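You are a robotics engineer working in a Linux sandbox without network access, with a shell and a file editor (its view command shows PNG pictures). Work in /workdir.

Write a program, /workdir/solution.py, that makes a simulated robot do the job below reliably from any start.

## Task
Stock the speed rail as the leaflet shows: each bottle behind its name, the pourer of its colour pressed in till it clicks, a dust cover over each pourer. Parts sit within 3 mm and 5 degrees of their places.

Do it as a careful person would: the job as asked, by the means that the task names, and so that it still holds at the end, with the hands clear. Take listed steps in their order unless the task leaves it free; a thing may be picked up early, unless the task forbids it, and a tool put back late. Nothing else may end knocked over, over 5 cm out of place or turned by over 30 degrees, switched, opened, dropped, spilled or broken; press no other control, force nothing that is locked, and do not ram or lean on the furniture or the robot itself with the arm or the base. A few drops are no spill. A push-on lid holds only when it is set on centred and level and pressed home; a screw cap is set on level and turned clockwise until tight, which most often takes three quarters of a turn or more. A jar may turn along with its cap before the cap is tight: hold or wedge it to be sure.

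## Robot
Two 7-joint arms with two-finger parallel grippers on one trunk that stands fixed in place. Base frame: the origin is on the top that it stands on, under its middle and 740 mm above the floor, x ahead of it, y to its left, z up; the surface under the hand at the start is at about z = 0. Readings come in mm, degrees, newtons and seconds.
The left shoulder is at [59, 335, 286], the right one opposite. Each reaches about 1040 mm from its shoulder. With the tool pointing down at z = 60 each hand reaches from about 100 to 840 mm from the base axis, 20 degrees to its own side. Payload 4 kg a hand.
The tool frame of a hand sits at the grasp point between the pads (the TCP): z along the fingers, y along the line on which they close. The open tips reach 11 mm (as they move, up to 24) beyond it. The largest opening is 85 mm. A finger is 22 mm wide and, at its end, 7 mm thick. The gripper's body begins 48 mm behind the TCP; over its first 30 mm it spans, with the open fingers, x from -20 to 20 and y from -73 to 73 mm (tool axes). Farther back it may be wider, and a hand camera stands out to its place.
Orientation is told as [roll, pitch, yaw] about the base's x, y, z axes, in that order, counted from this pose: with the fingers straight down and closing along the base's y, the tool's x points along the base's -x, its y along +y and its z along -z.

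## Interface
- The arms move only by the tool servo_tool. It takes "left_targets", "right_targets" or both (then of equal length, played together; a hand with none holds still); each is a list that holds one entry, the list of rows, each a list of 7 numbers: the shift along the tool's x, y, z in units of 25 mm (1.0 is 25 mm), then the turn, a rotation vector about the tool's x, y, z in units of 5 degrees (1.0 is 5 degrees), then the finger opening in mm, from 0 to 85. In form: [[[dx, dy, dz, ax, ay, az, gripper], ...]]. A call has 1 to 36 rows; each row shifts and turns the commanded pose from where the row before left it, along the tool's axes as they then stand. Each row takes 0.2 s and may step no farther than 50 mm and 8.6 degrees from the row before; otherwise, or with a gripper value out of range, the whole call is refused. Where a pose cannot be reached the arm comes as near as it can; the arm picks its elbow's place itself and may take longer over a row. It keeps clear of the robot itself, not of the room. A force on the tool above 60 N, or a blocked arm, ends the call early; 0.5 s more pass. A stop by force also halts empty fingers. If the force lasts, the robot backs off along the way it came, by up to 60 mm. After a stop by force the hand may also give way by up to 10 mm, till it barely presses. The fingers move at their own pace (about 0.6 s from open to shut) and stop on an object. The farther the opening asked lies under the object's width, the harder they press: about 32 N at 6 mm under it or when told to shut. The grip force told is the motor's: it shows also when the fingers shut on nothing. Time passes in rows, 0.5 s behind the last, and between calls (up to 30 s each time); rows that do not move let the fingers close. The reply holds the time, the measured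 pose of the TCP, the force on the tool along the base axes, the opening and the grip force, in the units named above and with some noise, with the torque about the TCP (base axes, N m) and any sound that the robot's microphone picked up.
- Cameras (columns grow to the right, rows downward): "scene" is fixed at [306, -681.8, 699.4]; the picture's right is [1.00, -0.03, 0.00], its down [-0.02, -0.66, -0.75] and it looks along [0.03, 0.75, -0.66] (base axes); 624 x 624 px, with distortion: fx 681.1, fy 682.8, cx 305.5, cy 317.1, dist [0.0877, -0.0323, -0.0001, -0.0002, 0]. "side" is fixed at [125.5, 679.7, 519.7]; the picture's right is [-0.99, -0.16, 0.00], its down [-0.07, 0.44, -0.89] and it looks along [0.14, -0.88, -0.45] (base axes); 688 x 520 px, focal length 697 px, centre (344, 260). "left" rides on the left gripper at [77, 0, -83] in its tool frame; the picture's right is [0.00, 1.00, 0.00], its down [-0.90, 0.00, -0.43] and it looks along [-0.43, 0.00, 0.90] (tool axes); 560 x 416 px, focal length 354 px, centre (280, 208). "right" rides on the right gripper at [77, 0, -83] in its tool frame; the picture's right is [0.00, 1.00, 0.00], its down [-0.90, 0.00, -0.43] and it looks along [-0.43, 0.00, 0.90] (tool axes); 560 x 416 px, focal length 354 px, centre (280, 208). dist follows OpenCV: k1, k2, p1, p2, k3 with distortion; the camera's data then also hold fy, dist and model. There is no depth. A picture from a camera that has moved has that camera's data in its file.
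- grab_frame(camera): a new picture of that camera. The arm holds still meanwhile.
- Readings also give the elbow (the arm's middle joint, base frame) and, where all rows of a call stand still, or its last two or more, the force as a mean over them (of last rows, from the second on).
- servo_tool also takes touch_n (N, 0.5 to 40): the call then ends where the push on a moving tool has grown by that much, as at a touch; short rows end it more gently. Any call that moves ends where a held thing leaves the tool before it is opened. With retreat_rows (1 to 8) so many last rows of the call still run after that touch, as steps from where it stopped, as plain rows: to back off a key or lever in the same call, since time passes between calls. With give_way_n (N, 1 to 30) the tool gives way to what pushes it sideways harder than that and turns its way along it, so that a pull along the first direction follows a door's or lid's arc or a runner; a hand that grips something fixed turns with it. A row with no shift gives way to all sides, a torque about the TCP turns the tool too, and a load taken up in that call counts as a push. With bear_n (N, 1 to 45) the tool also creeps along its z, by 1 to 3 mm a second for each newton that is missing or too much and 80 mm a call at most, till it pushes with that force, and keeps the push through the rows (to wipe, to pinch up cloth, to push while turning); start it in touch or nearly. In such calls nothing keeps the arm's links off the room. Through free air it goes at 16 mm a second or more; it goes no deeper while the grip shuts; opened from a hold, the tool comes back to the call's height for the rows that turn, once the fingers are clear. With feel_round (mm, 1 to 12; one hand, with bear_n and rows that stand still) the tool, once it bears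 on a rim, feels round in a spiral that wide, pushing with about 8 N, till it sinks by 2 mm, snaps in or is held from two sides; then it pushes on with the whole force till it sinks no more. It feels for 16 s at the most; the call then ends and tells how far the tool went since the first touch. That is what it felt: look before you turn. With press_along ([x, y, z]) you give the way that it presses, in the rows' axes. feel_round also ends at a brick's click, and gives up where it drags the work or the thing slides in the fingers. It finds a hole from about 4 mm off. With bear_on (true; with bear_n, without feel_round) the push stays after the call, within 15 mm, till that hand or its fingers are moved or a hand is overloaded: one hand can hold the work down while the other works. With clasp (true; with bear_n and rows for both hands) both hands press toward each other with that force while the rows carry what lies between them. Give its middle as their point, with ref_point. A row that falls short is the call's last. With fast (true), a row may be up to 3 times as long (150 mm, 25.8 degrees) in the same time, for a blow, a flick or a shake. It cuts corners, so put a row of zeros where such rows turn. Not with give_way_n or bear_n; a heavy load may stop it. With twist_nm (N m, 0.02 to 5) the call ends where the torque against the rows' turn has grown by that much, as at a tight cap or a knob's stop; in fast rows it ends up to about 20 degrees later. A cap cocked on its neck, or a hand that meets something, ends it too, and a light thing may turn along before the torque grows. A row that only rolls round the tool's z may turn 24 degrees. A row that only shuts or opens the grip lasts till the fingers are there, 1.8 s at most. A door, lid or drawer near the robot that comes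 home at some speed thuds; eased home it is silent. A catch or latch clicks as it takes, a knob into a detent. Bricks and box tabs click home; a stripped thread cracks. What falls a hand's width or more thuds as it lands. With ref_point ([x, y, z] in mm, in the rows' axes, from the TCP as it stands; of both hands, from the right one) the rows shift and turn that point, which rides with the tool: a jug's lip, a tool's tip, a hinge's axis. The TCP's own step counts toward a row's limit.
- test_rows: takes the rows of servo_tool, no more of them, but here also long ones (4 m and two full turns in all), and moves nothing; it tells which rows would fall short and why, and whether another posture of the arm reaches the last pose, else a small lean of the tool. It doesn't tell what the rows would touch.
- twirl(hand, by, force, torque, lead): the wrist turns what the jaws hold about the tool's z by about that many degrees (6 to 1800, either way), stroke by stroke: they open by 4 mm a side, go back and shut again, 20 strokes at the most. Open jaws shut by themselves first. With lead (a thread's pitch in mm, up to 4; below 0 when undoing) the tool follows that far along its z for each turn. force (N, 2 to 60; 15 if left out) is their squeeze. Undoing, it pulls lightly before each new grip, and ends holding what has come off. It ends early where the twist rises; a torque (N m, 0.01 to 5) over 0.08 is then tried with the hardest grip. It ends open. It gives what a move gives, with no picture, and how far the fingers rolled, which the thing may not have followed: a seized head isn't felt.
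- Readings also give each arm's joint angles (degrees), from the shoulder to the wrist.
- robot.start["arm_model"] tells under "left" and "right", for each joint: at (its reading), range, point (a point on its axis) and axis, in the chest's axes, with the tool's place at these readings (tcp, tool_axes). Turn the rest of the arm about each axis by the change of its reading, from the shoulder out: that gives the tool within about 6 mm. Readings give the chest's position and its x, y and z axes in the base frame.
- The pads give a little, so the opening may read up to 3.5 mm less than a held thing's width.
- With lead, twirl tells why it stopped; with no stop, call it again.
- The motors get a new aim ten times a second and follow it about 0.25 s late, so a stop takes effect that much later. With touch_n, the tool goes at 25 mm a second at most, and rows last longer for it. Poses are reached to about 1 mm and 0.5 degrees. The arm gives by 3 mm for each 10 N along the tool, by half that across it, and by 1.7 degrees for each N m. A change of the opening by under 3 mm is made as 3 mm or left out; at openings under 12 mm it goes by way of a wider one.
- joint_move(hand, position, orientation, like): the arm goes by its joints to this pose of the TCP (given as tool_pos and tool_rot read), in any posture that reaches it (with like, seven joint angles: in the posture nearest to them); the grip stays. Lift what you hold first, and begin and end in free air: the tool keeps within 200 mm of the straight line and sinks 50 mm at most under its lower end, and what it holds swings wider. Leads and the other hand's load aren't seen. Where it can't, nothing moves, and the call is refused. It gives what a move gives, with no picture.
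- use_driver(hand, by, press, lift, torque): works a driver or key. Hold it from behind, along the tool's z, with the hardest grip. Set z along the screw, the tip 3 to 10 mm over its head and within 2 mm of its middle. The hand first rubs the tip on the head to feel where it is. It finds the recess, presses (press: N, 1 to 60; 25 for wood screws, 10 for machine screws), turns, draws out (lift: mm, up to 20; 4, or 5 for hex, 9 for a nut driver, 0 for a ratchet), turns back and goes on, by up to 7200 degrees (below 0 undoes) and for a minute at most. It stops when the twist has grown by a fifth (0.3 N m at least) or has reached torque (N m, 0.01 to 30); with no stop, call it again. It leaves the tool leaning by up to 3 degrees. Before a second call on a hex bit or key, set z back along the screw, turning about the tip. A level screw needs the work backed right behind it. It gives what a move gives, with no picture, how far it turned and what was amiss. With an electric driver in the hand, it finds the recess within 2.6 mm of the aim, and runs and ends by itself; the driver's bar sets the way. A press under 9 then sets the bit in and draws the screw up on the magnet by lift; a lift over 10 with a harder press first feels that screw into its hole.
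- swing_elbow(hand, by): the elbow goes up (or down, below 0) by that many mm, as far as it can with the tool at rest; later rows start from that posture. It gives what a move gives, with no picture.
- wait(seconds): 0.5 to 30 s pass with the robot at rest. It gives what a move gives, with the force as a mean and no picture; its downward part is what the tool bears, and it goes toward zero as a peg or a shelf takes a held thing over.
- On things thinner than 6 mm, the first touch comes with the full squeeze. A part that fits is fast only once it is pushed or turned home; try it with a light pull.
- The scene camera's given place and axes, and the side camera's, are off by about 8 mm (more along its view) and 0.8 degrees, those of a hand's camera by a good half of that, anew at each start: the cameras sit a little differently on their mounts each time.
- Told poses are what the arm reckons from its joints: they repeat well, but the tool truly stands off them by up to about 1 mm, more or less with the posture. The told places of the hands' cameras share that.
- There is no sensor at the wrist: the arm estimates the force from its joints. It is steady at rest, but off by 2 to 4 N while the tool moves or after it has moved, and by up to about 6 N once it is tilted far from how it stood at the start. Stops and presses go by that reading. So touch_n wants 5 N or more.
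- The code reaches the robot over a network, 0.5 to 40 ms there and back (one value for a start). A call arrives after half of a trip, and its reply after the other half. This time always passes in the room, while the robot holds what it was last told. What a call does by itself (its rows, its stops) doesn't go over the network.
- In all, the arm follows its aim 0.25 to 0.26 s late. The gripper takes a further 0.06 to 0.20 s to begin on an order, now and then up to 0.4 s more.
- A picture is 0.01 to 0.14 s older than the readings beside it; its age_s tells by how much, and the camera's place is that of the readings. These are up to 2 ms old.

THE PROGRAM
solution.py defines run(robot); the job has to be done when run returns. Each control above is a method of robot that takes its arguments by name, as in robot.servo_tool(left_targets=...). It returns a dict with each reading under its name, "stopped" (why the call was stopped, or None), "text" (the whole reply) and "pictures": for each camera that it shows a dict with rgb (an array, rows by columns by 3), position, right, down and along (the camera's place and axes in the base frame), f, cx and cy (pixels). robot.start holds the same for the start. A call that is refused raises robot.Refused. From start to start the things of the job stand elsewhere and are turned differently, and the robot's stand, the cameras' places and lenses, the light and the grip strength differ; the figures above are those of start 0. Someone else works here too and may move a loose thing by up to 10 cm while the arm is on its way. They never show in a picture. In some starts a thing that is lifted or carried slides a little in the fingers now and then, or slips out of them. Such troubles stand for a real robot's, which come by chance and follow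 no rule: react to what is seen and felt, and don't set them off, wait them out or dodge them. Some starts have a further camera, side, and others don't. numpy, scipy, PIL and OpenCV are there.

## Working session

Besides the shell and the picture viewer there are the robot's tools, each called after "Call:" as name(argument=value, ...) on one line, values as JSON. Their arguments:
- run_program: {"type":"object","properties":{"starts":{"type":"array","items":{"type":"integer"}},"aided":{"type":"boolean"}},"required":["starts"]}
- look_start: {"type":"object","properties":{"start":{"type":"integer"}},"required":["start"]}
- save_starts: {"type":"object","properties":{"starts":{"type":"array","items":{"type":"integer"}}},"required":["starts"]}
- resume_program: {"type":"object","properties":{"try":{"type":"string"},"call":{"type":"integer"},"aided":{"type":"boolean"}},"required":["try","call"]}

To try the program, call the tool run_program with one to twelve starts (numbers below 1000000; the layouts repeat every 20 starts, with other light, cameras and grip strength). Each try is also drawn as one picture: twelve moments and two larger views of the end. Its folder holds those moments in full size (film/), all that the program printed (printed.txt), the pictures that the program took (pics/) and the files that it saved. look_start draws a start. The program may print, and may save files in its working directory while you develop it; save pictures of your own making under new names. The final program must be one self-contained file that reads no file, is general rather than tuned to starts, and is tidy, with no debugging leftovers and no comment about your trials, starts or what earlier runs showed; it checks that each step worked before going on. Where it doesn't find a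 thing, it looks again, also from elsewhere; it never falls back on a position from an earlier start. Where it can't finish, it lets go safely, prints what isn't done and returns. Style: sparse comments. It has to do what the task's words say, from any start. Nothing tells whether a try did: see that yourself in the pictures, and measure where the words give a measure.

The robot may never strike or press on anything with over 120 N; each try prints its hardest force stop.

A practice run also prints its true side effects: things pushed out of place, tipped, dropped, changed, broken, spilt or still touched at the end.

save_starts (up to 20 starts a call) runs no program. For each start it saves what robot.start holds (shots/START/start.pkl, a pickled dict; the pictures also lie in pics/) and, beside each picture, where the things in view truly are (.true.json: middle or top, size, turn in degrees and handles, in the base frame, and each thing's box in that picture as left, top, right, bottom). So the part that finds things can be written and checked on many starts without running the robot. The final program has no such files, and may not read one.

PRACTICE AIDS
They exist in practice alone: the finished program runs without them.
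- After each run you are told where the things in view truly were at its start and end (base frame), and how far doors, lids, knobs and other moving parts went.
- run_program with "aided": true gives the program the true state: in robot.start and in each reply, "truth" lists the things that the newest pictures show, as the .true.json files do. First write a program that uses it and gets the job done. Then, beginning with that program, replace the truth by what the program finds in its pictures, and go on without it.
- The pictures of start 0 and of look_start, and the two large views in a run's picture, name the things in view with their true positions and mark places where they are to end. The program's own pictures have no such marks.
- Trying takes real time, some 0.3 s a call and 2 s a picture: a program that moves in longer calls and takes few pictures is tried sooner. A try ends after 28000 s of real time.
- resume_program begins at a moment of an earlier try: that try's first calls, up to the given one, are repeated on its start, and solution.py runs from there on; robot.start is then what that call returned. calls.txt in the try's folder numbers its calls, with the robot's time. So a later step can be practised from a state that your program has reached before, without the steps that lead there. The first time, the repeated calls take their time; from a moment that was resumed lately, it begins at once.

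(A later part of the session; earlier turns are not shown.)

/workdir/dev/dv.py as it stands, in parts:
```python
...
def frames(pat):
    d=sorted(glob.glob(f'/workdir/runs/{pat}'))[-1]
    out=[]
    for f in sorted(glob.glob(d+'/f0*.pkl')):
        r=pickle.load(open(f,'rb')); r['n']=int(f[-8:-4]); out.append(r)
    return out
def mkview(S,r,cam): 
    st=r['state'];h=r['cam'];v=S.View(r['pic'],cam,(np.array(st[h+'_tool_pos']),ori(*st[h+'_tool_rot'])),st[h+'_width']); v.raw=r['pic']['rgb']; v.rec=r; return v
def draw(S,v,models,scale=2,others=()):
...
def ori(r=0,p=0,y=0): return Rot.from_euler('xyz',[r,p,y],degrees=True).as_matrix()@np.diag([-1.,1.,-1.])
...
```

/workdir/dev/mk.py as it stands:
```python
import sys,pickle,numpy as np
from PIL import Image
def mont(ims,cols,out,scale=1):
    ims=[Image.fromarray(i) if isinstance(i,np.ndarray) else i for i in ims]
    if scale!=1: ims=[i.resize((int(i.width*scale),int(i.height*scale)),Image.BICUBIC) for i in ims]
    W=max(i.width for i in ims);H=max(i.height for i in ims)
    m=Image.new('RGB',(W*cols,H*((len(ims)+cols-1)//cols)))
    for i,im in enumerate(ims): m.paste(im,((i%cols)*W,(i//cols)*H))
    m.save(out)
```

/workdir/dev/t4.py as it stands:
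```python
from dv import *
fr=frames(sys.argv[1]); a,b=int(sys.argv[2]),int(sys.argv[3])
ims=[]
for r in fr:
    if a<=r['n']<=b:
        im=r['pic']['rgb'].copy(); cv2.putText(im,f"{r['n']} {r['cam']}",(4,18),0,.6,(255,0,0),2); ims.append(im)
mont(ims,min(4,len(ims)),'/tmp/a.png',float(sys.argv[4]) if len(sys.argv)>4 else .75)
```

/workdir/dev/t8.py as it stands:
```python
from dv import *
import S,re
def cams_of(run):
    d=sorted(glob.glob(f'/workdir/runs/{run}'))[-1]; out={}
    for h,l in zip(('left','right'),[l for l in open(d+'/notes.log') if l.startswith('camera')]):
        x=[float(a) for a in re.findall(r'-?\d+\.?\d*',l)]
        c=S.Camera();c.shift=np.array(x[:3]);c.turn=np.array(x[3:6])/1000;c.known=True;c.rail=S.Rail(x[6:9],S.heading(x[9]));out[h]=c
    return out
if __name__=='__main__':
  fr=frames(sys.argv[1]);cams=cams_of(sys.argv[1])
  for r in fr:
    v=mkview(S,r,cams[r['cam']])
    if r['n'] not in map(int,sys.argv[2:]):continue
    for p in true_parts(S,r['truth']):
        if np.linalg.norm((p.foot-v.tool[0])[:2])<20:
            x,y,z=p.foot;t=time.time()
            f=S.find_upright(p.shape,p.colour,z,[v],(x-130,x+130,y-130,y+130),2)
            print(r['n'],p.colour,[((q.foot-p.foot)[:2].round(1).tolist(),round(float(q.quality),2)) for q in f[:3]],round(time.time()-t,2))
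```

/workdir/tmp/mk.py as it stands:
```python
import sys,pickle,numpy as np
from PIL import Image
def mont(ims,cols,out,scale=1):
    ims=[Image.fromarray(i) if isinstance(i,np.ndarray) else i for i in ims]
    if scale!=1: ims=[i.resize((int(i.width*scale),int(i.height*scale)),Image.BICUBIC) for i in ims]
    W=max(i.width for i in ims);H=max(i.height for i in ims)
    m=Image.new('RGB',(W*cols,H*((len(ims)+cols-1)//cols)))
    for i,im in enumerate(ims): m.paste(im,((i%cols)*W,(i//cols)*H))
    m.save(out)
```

View /workdir/runs/008_start0/film.png

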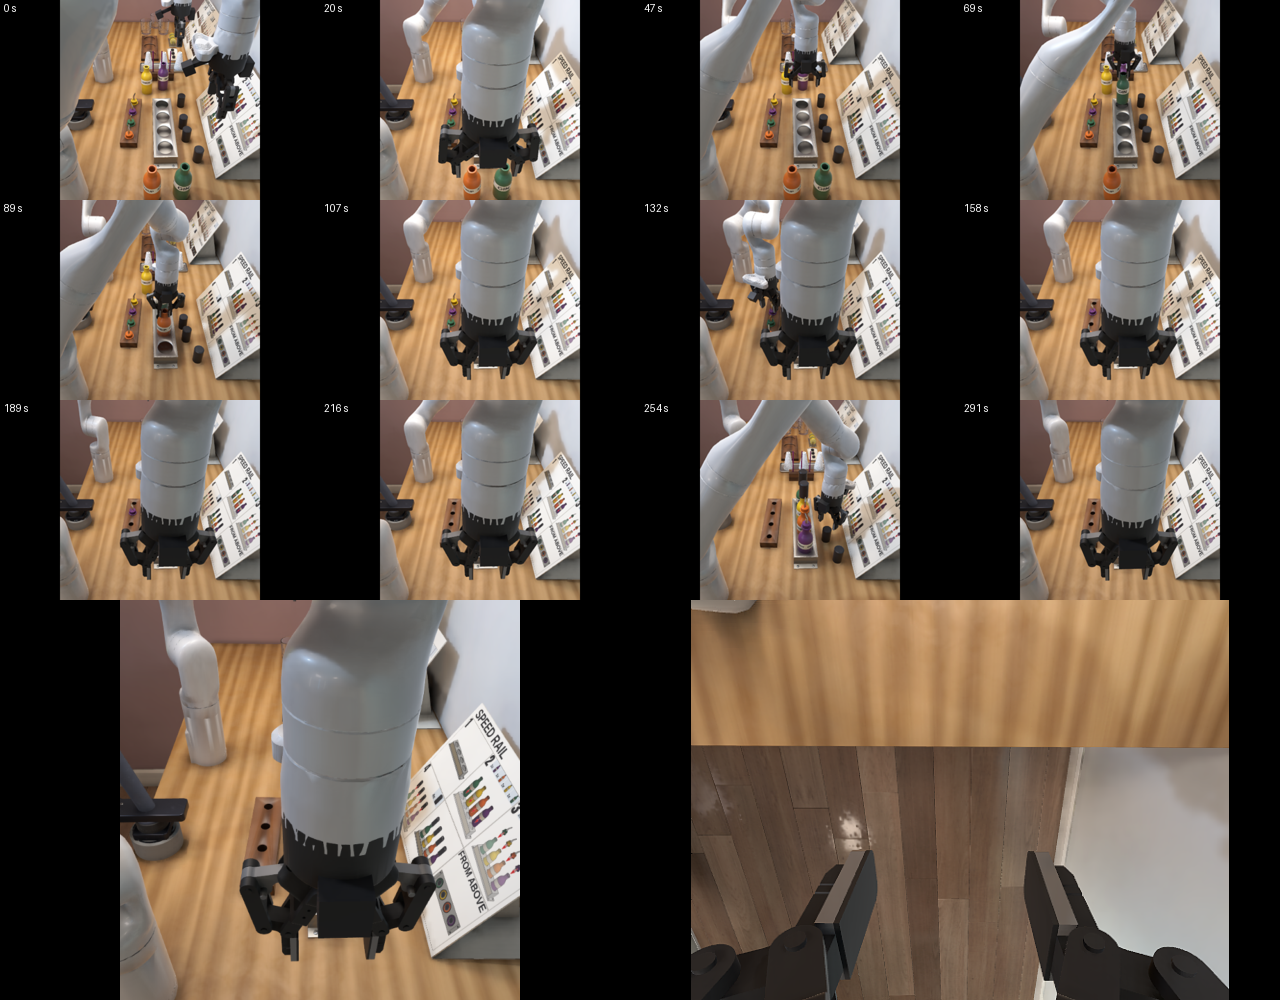

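Call:
run_program(starts=[21,22,23,24,25,26], aided=true)

```text
start 21: the program ran to its end; ended at 307 s after 189 calls; force stops 0; side effects: none; picture: runs/009_start21/film.png
truly, at the start (base frame, mm): green house bottle middle [410.0, -321.0, 75.0], turned 22.0 degrees; dust cover middle [422.0, 53.0, 32.0], turned -153.0 degrees; yellow house bottle middle [200.0, 168.0, 75.0], turned -95.0 degrees; dust cover middle [443.0, -36.0, 32.0], turned -96.0 degrees; orange house bottle middle [285.0, -338.0, 75.0], turned 144.0 degrees; dust cover middle [425.0, -109.0, 32.0], turned -95.0 degrees; purple house bottle middle [415.0, 164.0, 75.0], turned -85.0 degrees; dust cover middle [413.0, -223.0, 32.0], turned -75.0 degrees; green pourer middle [171.0, -118.0, 49.0], turned -39.0 degrees; yellow pourer middle [147.0, 12.0, 49.0], turned 26.0 degrees; orange pourer middle [183.0, -183.0, 49.0], turned 91.0 degrees; purple pourer middle [159.0, -53.0, 49.0], turned 156.0 degrees; leaflet middle [582.0, -64.0, 133.0], turned -88.0 degrees; purple straw middle [365.0, 325.0, 88.0], turned -90.0 degrees; purple straw middle [320.0, 325.0, 88.0], turned -90.0 degrees; purple straw middle [275.0, 325.0, 88.0], turned -90.0 degrees
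truly, at the end (base frame, mm): green house bottle middle [309.0, 60.0, 79.0], turned 21.0 degrees; dust cover middle [309.0, 59.0, 189.0], turned -153.0 degrees; yellow house bottle middle [309.0, -19.0, 79.0], turned -95.0 degrees; dust cover middle [309.0, -20.0, 189.0], turned -96.0 degrees; orange house bottle middle [310.0, -100.0, 79.0], turned 143.0 degrees; dust cover middle [311.0, -100.0, 189.0], turned -94.0 degrees; purple house bottle middle [311.0, -180.0, 79.0], turned -85.0 degrees; dust cover middle [311.0, -180.0, 189.0], turned -75.0 degrees; green pourer middle [309.0, 60.0, 173.0], turned -48.0 degrees; yellow pourer middle [309.0, -19.0, 173.0], turned 26.0 degrees; orange pourer middle [310.0, -100.0, 173.0], turned 91.0 degrees; purple pourer middle [311.0, -180.0, 173.0], turned 156.0 degrees; purple straw middle [320.0, 325.0, 88.0], turned -90.0 degrees; purple straw middle [365.0, 325.0, 88.0], turned -90.0 degrees; purple straw middle [275.0, 325.0, 88.0], turned -90.0 degrees; ice cone middle [340.0, 430.0, 54.0], turned -20.0 degrees

start 22: the program ran to its end; ended at 286 s after 189 calls; force stops 0; side effects: none; picture: runs/009_start22/film.png
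truly, at the start (base frame, mm): green house bottle middle [481.0, -227.0, 75.0], turned -118.0 degrees; dust cover middle [457.0, 123.0, 32.0], turned 171.0 degrees; yellow house bottle middle [319.0, 233.0, 75.0], turned -123.0 degrees; dust cover middle [471.0, 16.0, 32.0], turned 131.0 degrees; orange house bottle middle [188.0, -150.0, 75.0], turned -108.0 degrees; dust cover middle [459.0, -66.0, 32.0], turned -74.0 degrees; purple house bottle middle [475.0, 203.0, 75.0], turned -115.0 degrees; dust cover middle [500.0, -156.0, 32.0], turned -87.0 degrees; green pourer middle [207.0, 11.0, 49.0], turned -67.0 degrees; yellow pourer middle [245.0, 137.0, 49.0], turned -2.0 degrees; orange pourer middle [188.0, -53.0, 49.0], turned 63.0 degrees; purple pourer middle [226.0, 74.0, 49.0], turned 128.0 degrees; purple straw middle [415.0, 375.0, 88.0], turned -90.0 degrees; purple straw middle [370.0, 375.0, 88.0], turned -90.0 degrees; purple straw middle [325.0, 375.0, 88.0], turned -90.0 degrees; straw block middle [370.0, 375.0, 24.0], turned 0.0 degrees
truly, at the end (base frame, mm): green house bottle middle [359.0, 111.0, 79.0], turned -118.0 degrees; dust cover middle [360.0, 110.0, 189.0], turned 170.0 degrees; yellow house bottle middle [360.0, 32.0, 79.0], turned -122.0 degrees; dust cover middle [361.0, 31.0, 189.0], turned 131.0 degrees; orange house bottle middle [359.0, -49.0, 79.0], turned -108.0 degrees; dust cover middle [360.0, -49.0, 189.0], turned -74.0 degrees; purple house bottle middle [360.0, -129.0, 79.0], turned -114.0 degrees; dust cover middle [359.0, -128.0, 189.0], turned -87.0 degrees; green pourer middle [359.0, 111.0, 173.0], turned -66.0 degrees; yellow pourer middle [360.0, 32.0, 173.0], turned -1.0 degrees; orange pourer middle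 [359.0, -49.0, 173.0], turned 63.0 degrees; purple pourer middle [360.0, -129.0, 173.0], turned 129.0 degrees; purple straw middle [325.0, 375.0, 88.0], turned -90.0 degrees; purple straw middle [370.0, 375.0, 88.0], turned -90.0 degrees; purple straw middle [415.0, 375.0, 88.0], turned -90.0 degrees; ice cone middle [300.0, 480.0, 54.0], turned -90.0 degrees

start 23: the program ran to its end; ended at 290 s after 190 calls; force stops 0; side effects: none; picture: runs/009_start23/film.png
truly, at the start (base frame, mm): green house bottle middle [430.0, -279.0, 75.0], turned -23.0 degrees; dust cover middle [483.0, 135.0, 32.0], turned -120.0 degrees; yellow house bottle middle [201.0, 176.0, 75.0], turned -66.0 degrees; dust cover middle [465.0, 35.0, 32.0], turned -67.0 degrees; orange house bottle middle [283.0, -239.0, 75.0], turned -61.0 degrees; dust cover middle [483.0, -41.0, 32.0], turned 10.0 degrees; purple house bottle middle [416.0, 234.0, 75.0], turned -118.0 degrees; dust cover middle [477.0, -103.0, 32.0], turned -67.0 degrees; green pourer middle [251.0, -43.0, 49.0], turned -50.0 degrees; yellow pourer middle [251.0, 89.0, 49.0], turned 15.0 degrees; orange pourer middle [251.0, -109.0, 49.0], turned 80.0 degrees; purple pourer middle [251.0, 23.0, 49.0], turned 145.0 degrees; purple straw middle [415.0, 375.0, 88.0], turned -90.0 degrees; purple straw middle [370.0, 375.0, 88.0], turned -90.0 degrees; purple straw middle [325.0, 375.0, 88.0], turned -90.0 degrees; straw block middle [370.0, 375.0, 24.0], turned 0.0 degrees
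truly, at the end (base frame, mm): green house bottle middle [360.0, 109.0, 79.0], turned -22.0 degrees; dust cover middle [359.0, 109.0, 189.0], turned -120.0 degrees; yellow house bottle middle [360.0, 30.0, 79.0], turned -66.0 degrees; dust cover middle [361.0, 30.0, 189.0], turned -66.0 degrees; orange house bottle middle [361.0, -50.0, 79.0], turned -60.0 degrees; dust cover middle [360.0, -50.0, 189.0], turned 10.0 degrees; purple house bottle middle [360.0, -129.0, 79.0], turned -118.0 degrees; dust cover middle [477.0, -103.0, 32.0], turned -67.0 degrees; green pourer middle [360.0, 109.0, 173.0], turned -49.0 degrees; yellow pourer middle [360.0, 30.0, 173.0], turned 15.0 degrees; orange pourer middle [361.0, -50.0, 173.0], turned 80.0 degrees; purple pourer middle [360.0, -129.0, 173.0], turned 145.0 degrees; leaflet middle [638.0, 12.0, 133.0], turned -90.0 degrees; purple straw middle [325.0, 375.0, 88.0], turned -90.0 degrees; purple straw middle [370.0, 375.0, 88.0], turned -90.0 degrees; purple straw middle [415.0, 375.0, 88.0], turned -90.0 degrees
Not done: not found

start 24: the program ran to its end; ended at 111 s after 62 calls; force stops 0; side effects: sr lemon is still touched; picture: runs/009_start24/film.png
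truly, at the start (base frame, mm): green house bottle middle [374.0, -161.0, 75.0], turned 33.0 degrees; dust cover middle [420.0, 232.0, 32.0], turned -55.0 degrees; yellow house bottle middle [246.0, 315.0, 75.0], turned -71.0 degrees; dust cover middle [427.0, 121.0, 32.0], turned -76.0 degrees; orange house bottle middle [223.0, -152.0, 75.0], turned -70.0 degrees; dust cover middle [406.0, 60.0, 32.0], turned 3.0 degrees; purple house bottle middle [416.0, 368.0, 75.0], turned -122.0 degrees; dust cover middle [430.0, -11.0, 32.0], turned -87.0 degrees; green pourer middle [203.0, 88.0, 49.0], turned -46.0 degrees; yellow pourer middle [194.0, 220.0, 49.0], turned 19.0 degrees; orange pourer middle [208.0, 22.0, 49.0], turned 84.0 degrees; purple pourer middle [199.0, 154.0, 49.0], turned 149.0 degrees; leaflet middle [597.0, 65.0, 133.0], turned -89.0 degrees; purple straw middle [365.0, 475.0, 88.0], turned -90.0 degrees; purple straw middle [320.0, 475.0, 88.0], turned -90.0 degrees; purple straw middle [275.0, 475.0, 88.0], turned -90.0 degrees
truly, at the end (base frame, mm): green house bottle middle [310.0, 209.0, 79.0], turned 33.0 degrees; dust cover middle [420.0, 232.0, 32.0], turned -55.0 degrees; yellow house bottle middle [245.0, 315.0, 205.0], turned -71.0 degrees; dust cover middle [427.0, 121.0, 32.0], turned -76.0 degrees; orange house bottle middle [311.0, 49.0, 79.0], turned -66.0 degrees; dust cover middle [406.0, 60.0, 32.0], turned 3.0 degrees; purple house bottle middle [416.0, 368.0, 75.0], turned -122.0 degrees; dust cover middle [430.0, -11.0, 32.0], turned -87.0 degrees; green pourer middle [203.0, 88.0, 49.0], turned -46.0 degrees; yellow pourer middle [194.0, 220.0, 49.0], turned 19.0 degrees; orange pourer middle [208.0, 22.0, 49.0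], turned 84.0 degrees; purple pourer middle [199.0, 154.0, 49.0], turned 149.0 degrees; purple straw middle [275.0, 475.0, 88.0], turned -90.0 degrees; purple straw middle [320.0, 475.0, 88.0], turned -90.0 degrees; purple straw middle [365.0, 475.0, 88.0], turned -90.0 degrees; straw block middle [320.0, 475.0, 24.0], turned 0.0 degrees
Not done: the right hand was stopped: right hand out of reach, approached as far as the arm can

start 25: the program ran to its end; ended at 317 s after 191 calls; force stops 0; side effects: none; picture: runs/009_start25/film.png
truly, at the start (base frame, mm): green house bottle middle [400.0, -193.0, 75.0], turned -130.0 degrees; dust cover middle [499.0, 221.0, 32.0], turned -78.0 degrees; yellow house bottle middle [248.0, 343.0, 75.0], turned 68.0 degrees; dust cover middle [494.0, 157.0, 32.0], turned 118.0 degrees; orange house bottle middle [205.0, -113.0, 75.0], turned -62.0 degrees; dust cover middle [512.0, 88.0, 32.0], turned -101.0 degrees; purple house bottle middle [478.0, 359.0, 75.0], turned -49.0 degrees; dust cover middle [505.0, -68.0, 32.0], turned -65.0 degrees; green pourer middle [231.0, 77.0, 49.0], turned -42.0 degrees; yellow pourer middle [212.0, 207.0, 49.0], turned 23.0 degrees; orange pourer middle [240.0, 11.0, 49.0], turned 88.0 degrees; purple pourer middle [221.0, 142.0, 49.0], turned 153.0 degrees; purple straw middle [415.0, 475.0, 88.0], turned -90.0 degrees; purple straw middle [370.0, 475.0, 88.0], turned -90.0 degrees; purple straw middle [325.0, 475.0, 88.0], turned -90.0 degrees; straw block middle [370.0, 475.0, 24.0], turned 0.0 degrees
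truly, at the end (base frame, mm): green house bottle middle [359.0, 210.0, 79.0], turned -127.0 degrees; dust cover middle [359.0, 209.0, 189.0], turned -78.0 degrees; yellow house bottle middle [360.0, 130.0, 79.0], turned 69.0 degrees; dust cover middle [360.0, 130.0, 189.0], turned 119.0 degrees; orange house bottle middle [363.0, 63.0, 83.0], turned -56.0 degrees; dust cover middle [360.0, 60.0, 177.0], turned -87.0 degrees; purple house bottle middle [356.0, 7.0, 96.0], turned -51.0 degrees; dust cover middle [726.0, -214.0, 18.0], turned 176.0 degrees; green pourer middle [359.0, 210.0, 173.0], turned -42.0 degrees; yellow pourer middle [360.0, 130.0, 173.0], turned 23.0 degrees; orange pourer middle [245.0, -119.0, 15.0], turned -44.0 degrees; purple pourer middle [458.0, -294.0, 13.0], turned -50.0 degrees; purple straw middle [325.0, 475.0, 88.0], turned -90.0 degrees; purple straw middle [370.0, 475.0, 88.0], turned -90.0 degrees; purple straw middle [415.0, 475.0, 88.0], turned -90.0 degrees; straw block middle [370.0, 475.0, 24.0], turned 0.0 degrees

start 26: the program ran to its end; ended at 306 s after 190 calls; force stops 0; side effects: none; picture: runs/009_start26/film.png
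truly, at the start (base frame, mm): green house bottle middle [488.0, -191.0, 75.0], turned -116.0 degrees; dust cover middle [457.0, 208.0, 32.0], turned -102.0 degrees; yellow house bottle middle [263.0, 333.0, 75.0], turned -73.0 degrees; dust cover middle [481.0, 132.0, 32.0], turned -96.0 degrees; orange house bottle middle [173.0, -194.0, 75.0], turned -69.0 degrees; dust cover middle [458.0, 65.0, 32.0], turned -109.0 degrees; purple house bottle middle [421.0, 304.0, 75.0], turned 139.0 degrees; dust cover middle [471.0, -74.0, 32.0], turned -78.0 degrees; green pourer middle [234.0, 61.0, 49.0], turned -59.0 degrees; yellow pourer middle [254.0, 192.0, 49.0], turned 6.0 degrees; orange pourer middle [224.0, -4.0, 49.0], turned 71.0 degrees; purple pourer middle [244.0, 126.0, 49.0], turned 136.0 degrees; purple straw middle [415.0, 425.0, 88.0], turned -90.0 degrees; purple straw middle [370.0, 425.0, 88.0], turned -90.0 degrees; purple straw middle [325.0, 425.0, 88.0], turned -90.0 degrees; ice cone middle [480.0, 530.0, 54.0], turned 50.0 degrees
truly, at the end (base frame, mm): green house bottle middle [359.0, 160.0, 79.0], turned -117.0 degrees; dust cover middle [359.0, 160.0, 189.0], turned -102.0 degrees; yellow house bottle middle [359.0, 80.0, 79.0], turned -72.0 degrees; dust cover middle [359.0, 80.0, 189.0], turned -94.0 degrees; orange house bottle middle [361.0, -1.0, 79.0], turned -69.0 degrees; dust cover middle [361.0, 0.0, 189.0], turned -108.0 degrees; purple house bottle middle [359.0, -79.0, 79.0], turned 139.0 degrees; dust cover middle [360.0, -79.0, 189.0], turned -78.0 degrees; green pourer middle [359.0, 160.0, 173.0], turned -60.0 degrees; yellow pourer middle [359.0, 80.0, 173.0], turned 6.0 degrees; orange pourer middle [361.0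, -1.0, 173.0], turned 72.0 degrees; purple pourer middle [359.0, -79.0, 173.0], turned 136.0 degrees; purple straw middle [325.0, 425.0, 88.0], turned -90.0 degrees; purple straw middle [370.0, 425.0, 88.0], turned -90.0 degrees; purple straw middle [415.0, 425.0, 88.0], turned -90.0 degrees; ice cone middle [300.0, 530.0, 54.0], turned -90.0 degrees
```

```bash
cd /workdir/dev; cat > nl.sh <<'E'
cat /workdir/runs/$1/notes.log | sed 's/np.float64//g' | cut -c1-${3:-100} | awk '/^==/{printf "\n"}{printf "%s | ",$0}' | sed -n "${2:-1,99}p" ; echo
E
sh nl.sh 009_start23 13; sh nl.sh 009_start24 4; tail -4 ../runs/009_start24/calls.log | cut -c1-260; sh nl.sh 009_start25 1,5; grep -h heard ../runs/009*/calls.log | grep -v snap | cut -c1-250; python t4.py 009_start25 1 52 .6
```

```text
== put_cover 3 call 173 | plan ((19.89907282411236), 'right', 0, (-60.0), (-60.0)) | locate [] | locate [([476.7, -103.5, 0.0], 0.57)] | plan ((16.037276060079016), 'right', 0, (-60.0), (-60.0)) | locate [] | locate [([476.9, -103.5, 0.0], 0.57)] | plan ((16.257216031175744), 'right', 0, (-60.0), (-60.0)) | locate [] | locate [([476.9, -103.6, 0.0], 0.59)] | plan ((16.194528856531043), 'right', 0, (-60.0), (-60.0)) | locate [] | locate [([476.8, -103.5, 0.0], 0.57)] | 
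== stock_bottle 1 call 51 | plan ((12.595155706112553), 'right', 0, (-90.0), (-90.0)) | locate [([246.2, 315.8, 0.0], 0.85)] | grasped 27.6 [0.4 0.5 1.3] 0.2 0.72 | 
59 pic right
60 t=111.3 wait r [245.6, 315.4, 278.1] [0.0, 0.3, -90.1] F[-0.4, 0.9, -4.1] w27.6/40.5 ez461 j7 16  
61 pic right
62 pic scene
camera [-0.4  2.8  2. ] [-7.3 -5.  -1. ] rail [360.3  89.   44. ] -89.58 | names 0.83 | camera [-2.  -3.   1.3] [-9.2 -1.5  3.2] rail [360.5  90.   44. ] -89.84 | names 0.86 | ['green', 'yellow', 'orange', 'purple'] 12 | 
== stock_bottle 0 call 25 | plan ((7.0761513024521046), 'right', 0, (-90.0), (-90.0)) | locate [([401.0, -192.6, 0.0], 0.87)] | grasped 26.6 [0.2 0.  0.9] 0.2 0.73 | carried 26.3 [-1.   3.8  0.7] 1.6 0.75 | rail now [-0.2  0.   0. ] 0.9 | set True [-0.8  1.8  1.9] | locate [([359.2, 210.2, 4.0], 0.85)] | 
== stock_bottle 2 call 38 | plan ((6.123233995736766e-16), 'right', 0, (-90.0), (-90.0)) | locate [([205.2, -112.6, 0.0], 0.89)] | grasped 27.4 [ 0.1 -0.2  1.4] 0.3 0.82 | carried 27.4 [0.7 1.7 0.9] 0.3 0.82 | rail now [0.4 0.1 0. ] 0.92 | set True [-1.1  0.7  2.2] | locate [([359.0, 49.8, 4.0], 0.86)] | 
== stock_bottle 1 call 51 | plan ((20.588190451025206), 'left', -15, (255.0), (255.0)) | locate [([247.1, 342.4, 0.0], 0.78)] | grasped 26.6 [0.2 0.8 2.1] 0.1 0.79 | carried 26.6 [-0.4 -2.7  0. ] 1.3 0.84 | rail now [-0.7  0.8  0. ] 0.8 | set True [0.7 0.1 2.1] | locate [([359.8, 129.3, 4.0], 0.73)] | 
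== stock_bottle 3 call 65 | plan ((6.123233995736766e-16), 'left', 0, (90.0), (90.0)) | locate [([478.5, 358.7, 0.0], 0.59)] | grasped 26.6 [ 0.5 -0.7  1.5] 0.4 0.62 | carried 26.3 [ 0.3 13.3  3.2] 6.4 0.38 | rail now [-0.8 -0.3  0. ] 0.36 | set True [-0.1 -0.1 44.5] | locate [] | 
```

View /tmp/a.png

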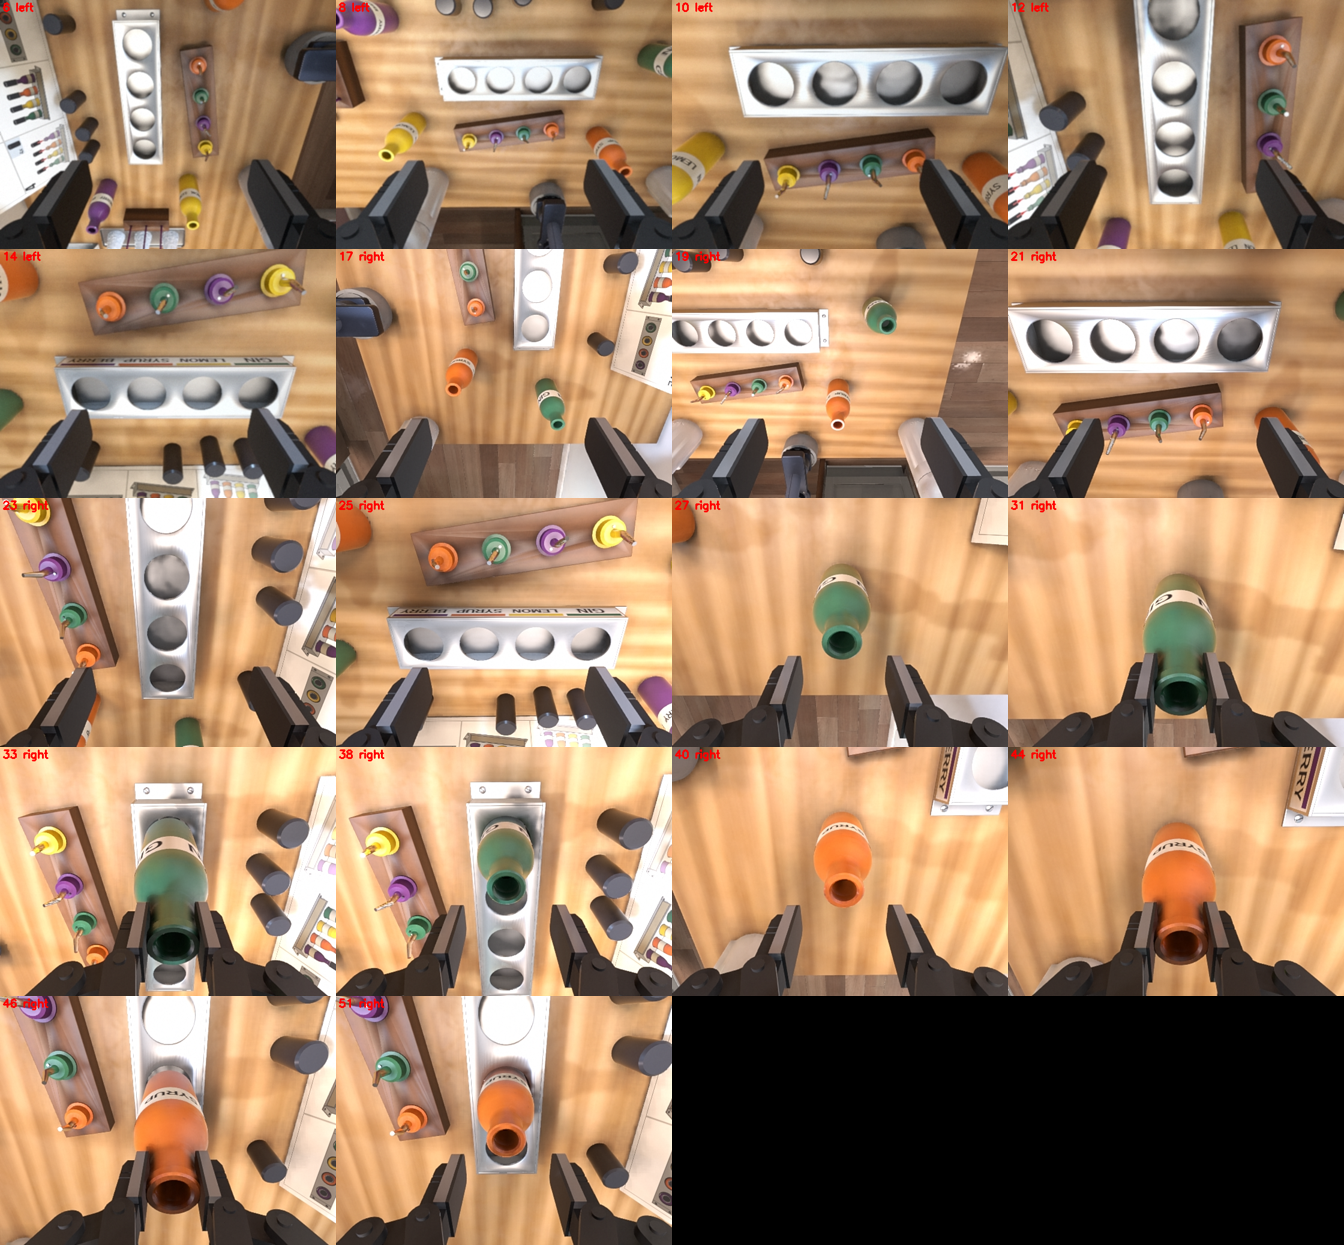

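```bash
cd /workdir/dev; cat > t9.py <<'E'
from dv import *
import S
from t8 import cams_of
# in-hand check: fitted vs true
def true_part(t):
    n=t['name'];c=n.split()[0]
    return t
fr=frames(sys.argv[1]);cams=cams_of(sys.argv[1]);ims=[]
for r in fr:
    if not int(sys.argv[2])<=r['n']<=int(sys.argv[3]) or r['cam'] not in cams:continue
    v=mkview(S,r,cams[r['cam']])
    for t in r['truth']:
        if np.linalg.norm(np.array(t['centre'][:2])-v.tool[0][:2])<35: print(r['n'],v.tool[0],v.opening,{k:t[k] for k in t if k not in('box','size','handles','box_px')})
    ims.append(draw(S,v,[cams[r['cam']].rail],1))
mont(ims,min(4,len(ims)),'/tmp/a.png',.9)
E
python t9.py 009_start25 66 78 | cut -c1-330; sed -n '66,78p' ../runs/009_start25/calls.log | cut -c1-130; sed -n '52,59p' ../runs/009_start24/calls.log | cut -c1-330
```

```text
67 [477.8 359.8 194.8] 50.7 {'name': 'purple house bottle', 'centre': [478.0, 359.0, 75.0], 'yaw': -49.0, 'tilt': 0, 'foot_top_z': [0.0, 150.0]}
71 [478.  358.4 148.3] 26.6 {'name': 'purple house bottle', 'centre': [478.0, 359.0, 75.0], 'yaw': -50.0, 'tilt': 0, 'foot_top_z': [0.0, 150.0]}
73 [361.4 -31.  213.3] 26.3 {'name': 'purple house bottle', 'centre': [361.0, -32.0, 140.0], 'yaw': -51.0, 'tilt': 2, 'foot_top_z': [64.0, 216.0]}
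66 t=136.7 servo l [477.8, 359.8, 194.8] [0.0, 0.0, 90.0] F[-1.5, -0.8, 0.4] w50.7/0.2 ez580 j7 49  
67 pic left
68 t=137.8 servo l [479.1, 358.6, 180.1] [0.0, 0.0, 90.1] F[-0.9, -1.5, 0.9] w50.7/0.1 ez575 j7 48  
69 t=139.8 servo l [477.3, 358.3, 148.0] [0.0, 0.0, 90.0] F[-1.1, -0.8, -1.1] w50.7/0.0 ez564 j7 46  
70 t=141.4 servo l [478.0, 358.4, 148.3] [-0.1, 0.0, 90.1] F[-1.0, -0.2, -1.7] w26.6/22.4 ez564 j7 46  
71 pic left
72 t=146.1 servo l [361.4, -31.0, 213.3] [0.1, 0.0, 90.0] F[-1.5, 1.7, -5.4] w26.3/22.6 ez599 j7 6  
73 pic left
74 t=147.2 servo l [360.7, -42.9, 196.3] [0.0, 0.0, 90.1] F[-1.5, -0.1, -4.7] w26.3/23.1 ez590 j7 4  
75 t=148.4 servo l [360.3, -44.0, 192.1] [0.1, -0.1, 90.1] F[-1.8, -0.5, -4.8] w26.3/22.9 ez589 j7 4 stopped in row 2 (left hand):
76 t=149.5 servo l [361.4, -43.9, 192.0] [0.1, -0.1, 90.1] F[-0.7, -0.6, -2.0] w50.3/0.1 ez588 j7 4  
77 t=150.7 servo l [360.7, -43.5, 242.2] [0.1, -0.1, 90.1] F[-0.9, 0.4, 0.1] w50.3/0.1 ez605 j7 7  
78 pic left
52 t=101.8 servo r [242.2, 316.5, 193.9] [0.0, 0.1, -90.1] F[0.3, 2.4, -1.8] w50.1/0.1 ez492 j7 6  
53 pic right
54 t=103.1 servo r [246.7, 316.3, 180.4] [-0.1, 0.1, -90.1] F[-1.9, 2.4, -1.7] w50.1/0.0 ez489 j7 6  
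55 t=105.1 servo r [246.1, 315.8, 148.3] [-0.1, 0.1, -90.1] F[0.0, 2.1, 1.1] w50.1/0.1 ez482 j7 4  
56 t=106.7 servo r [246.0, 315.8, 148.4] [-0.1, 0.1, -90.1] F[-0.8, 2.3, 1.1] w27.6/40.9 ez482 j7 4  
57 pic right
58 t=108.8 servo r [245.3, 315.4, 277.7] [0.0, 0.2, -90.1] F[0.0, 0.6, -4.0] w27.6/41.0 ez461 j7 16  {'right hand out of reach, approached as far as the arm can': 'row 4 (row 4: joint 4 at its end (1 is at the shoulder); short by 35.0 mm and 0.0 degrees)'}
59 pic right
```

View /tmp/a.png

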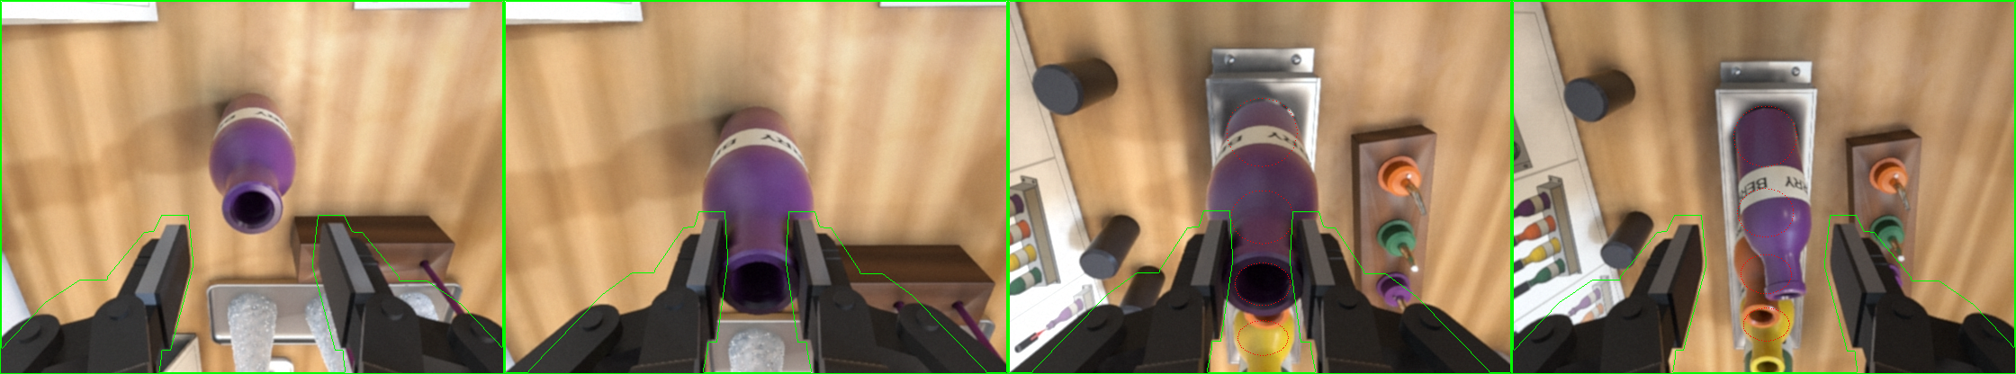

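```bash
cd /workdir/dev; cat > ev.py <<'E'
from dv import *
import os
# report slides in hand and things that moved, from the truth in recorded frames
for d in sorted(glob.glob('/workdir/runs/'+sys.argv[1])):
    fr=frames(os.path.basename(d));last=None;pos={};out=[]
    for r in fr:
        if r['cam']=='scene' or not r['truth']:continue
        h=r['cam'];st=r['state'];p=np.array(st[h+'_tool_pos']);R=ori(*st[h+'_tool_rot'])
        T=[t for t in r['truth'] if any(w in t['name'] for w in('bottle','pourer','cover'))]
        held=None
        if st[h+'_finger_force']>10 and st[h+'_width']>5 and T:
            t=min(T,key=lambda t:np.linalg.norm(np.array(t['centre'])+[0,0,70*('bottle' in t['name'])+25*('cover' in t['name'])]-p))
            held=(t['name'],(np.array(t['centre'])-p)@R,t['tilt'],r['n'])
            if last and last[0]==held[0] and (np.linalg.norm(held[1]-last[1])>2.6 or held[2]>2): out.append(f"slide {t['name']} @{r['n']} {(held[1]-last[1]).round(1).tolist()} tilt {held[2]}")
        last=held
        for t in T:
            if 'cover' in t['name']:continue
            c=np.array(t['centre'])
            if t['name'] in pos and abs(c[2]-pos[t['name']][2])<2 and np.linalg.norm(c-pos[t['name']])>4: out.append(f"moved {t['name']} @{r['n']} {(c-pos[t['name']]).tolist()}")
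            pos[t['name']]=c
    print(os.path.basename(d),'; '.join(out))
E
python ev.py '00[89]*'
```

```text
008_start0 slide green house bottle @33 [2.1, -0.2, 5.7] tilt 2; slide yellow pourer @100 [0.5, 0.4, 2.8] tilt 0
009_start21 
009_start22 
009_start23 
009_start24 
009_start25 moved orange house bottle @121 [1.0, 5.0, 1.0]; moved orange pourer @123 [74.0, 73.0, 1.0]
009_start26 
```

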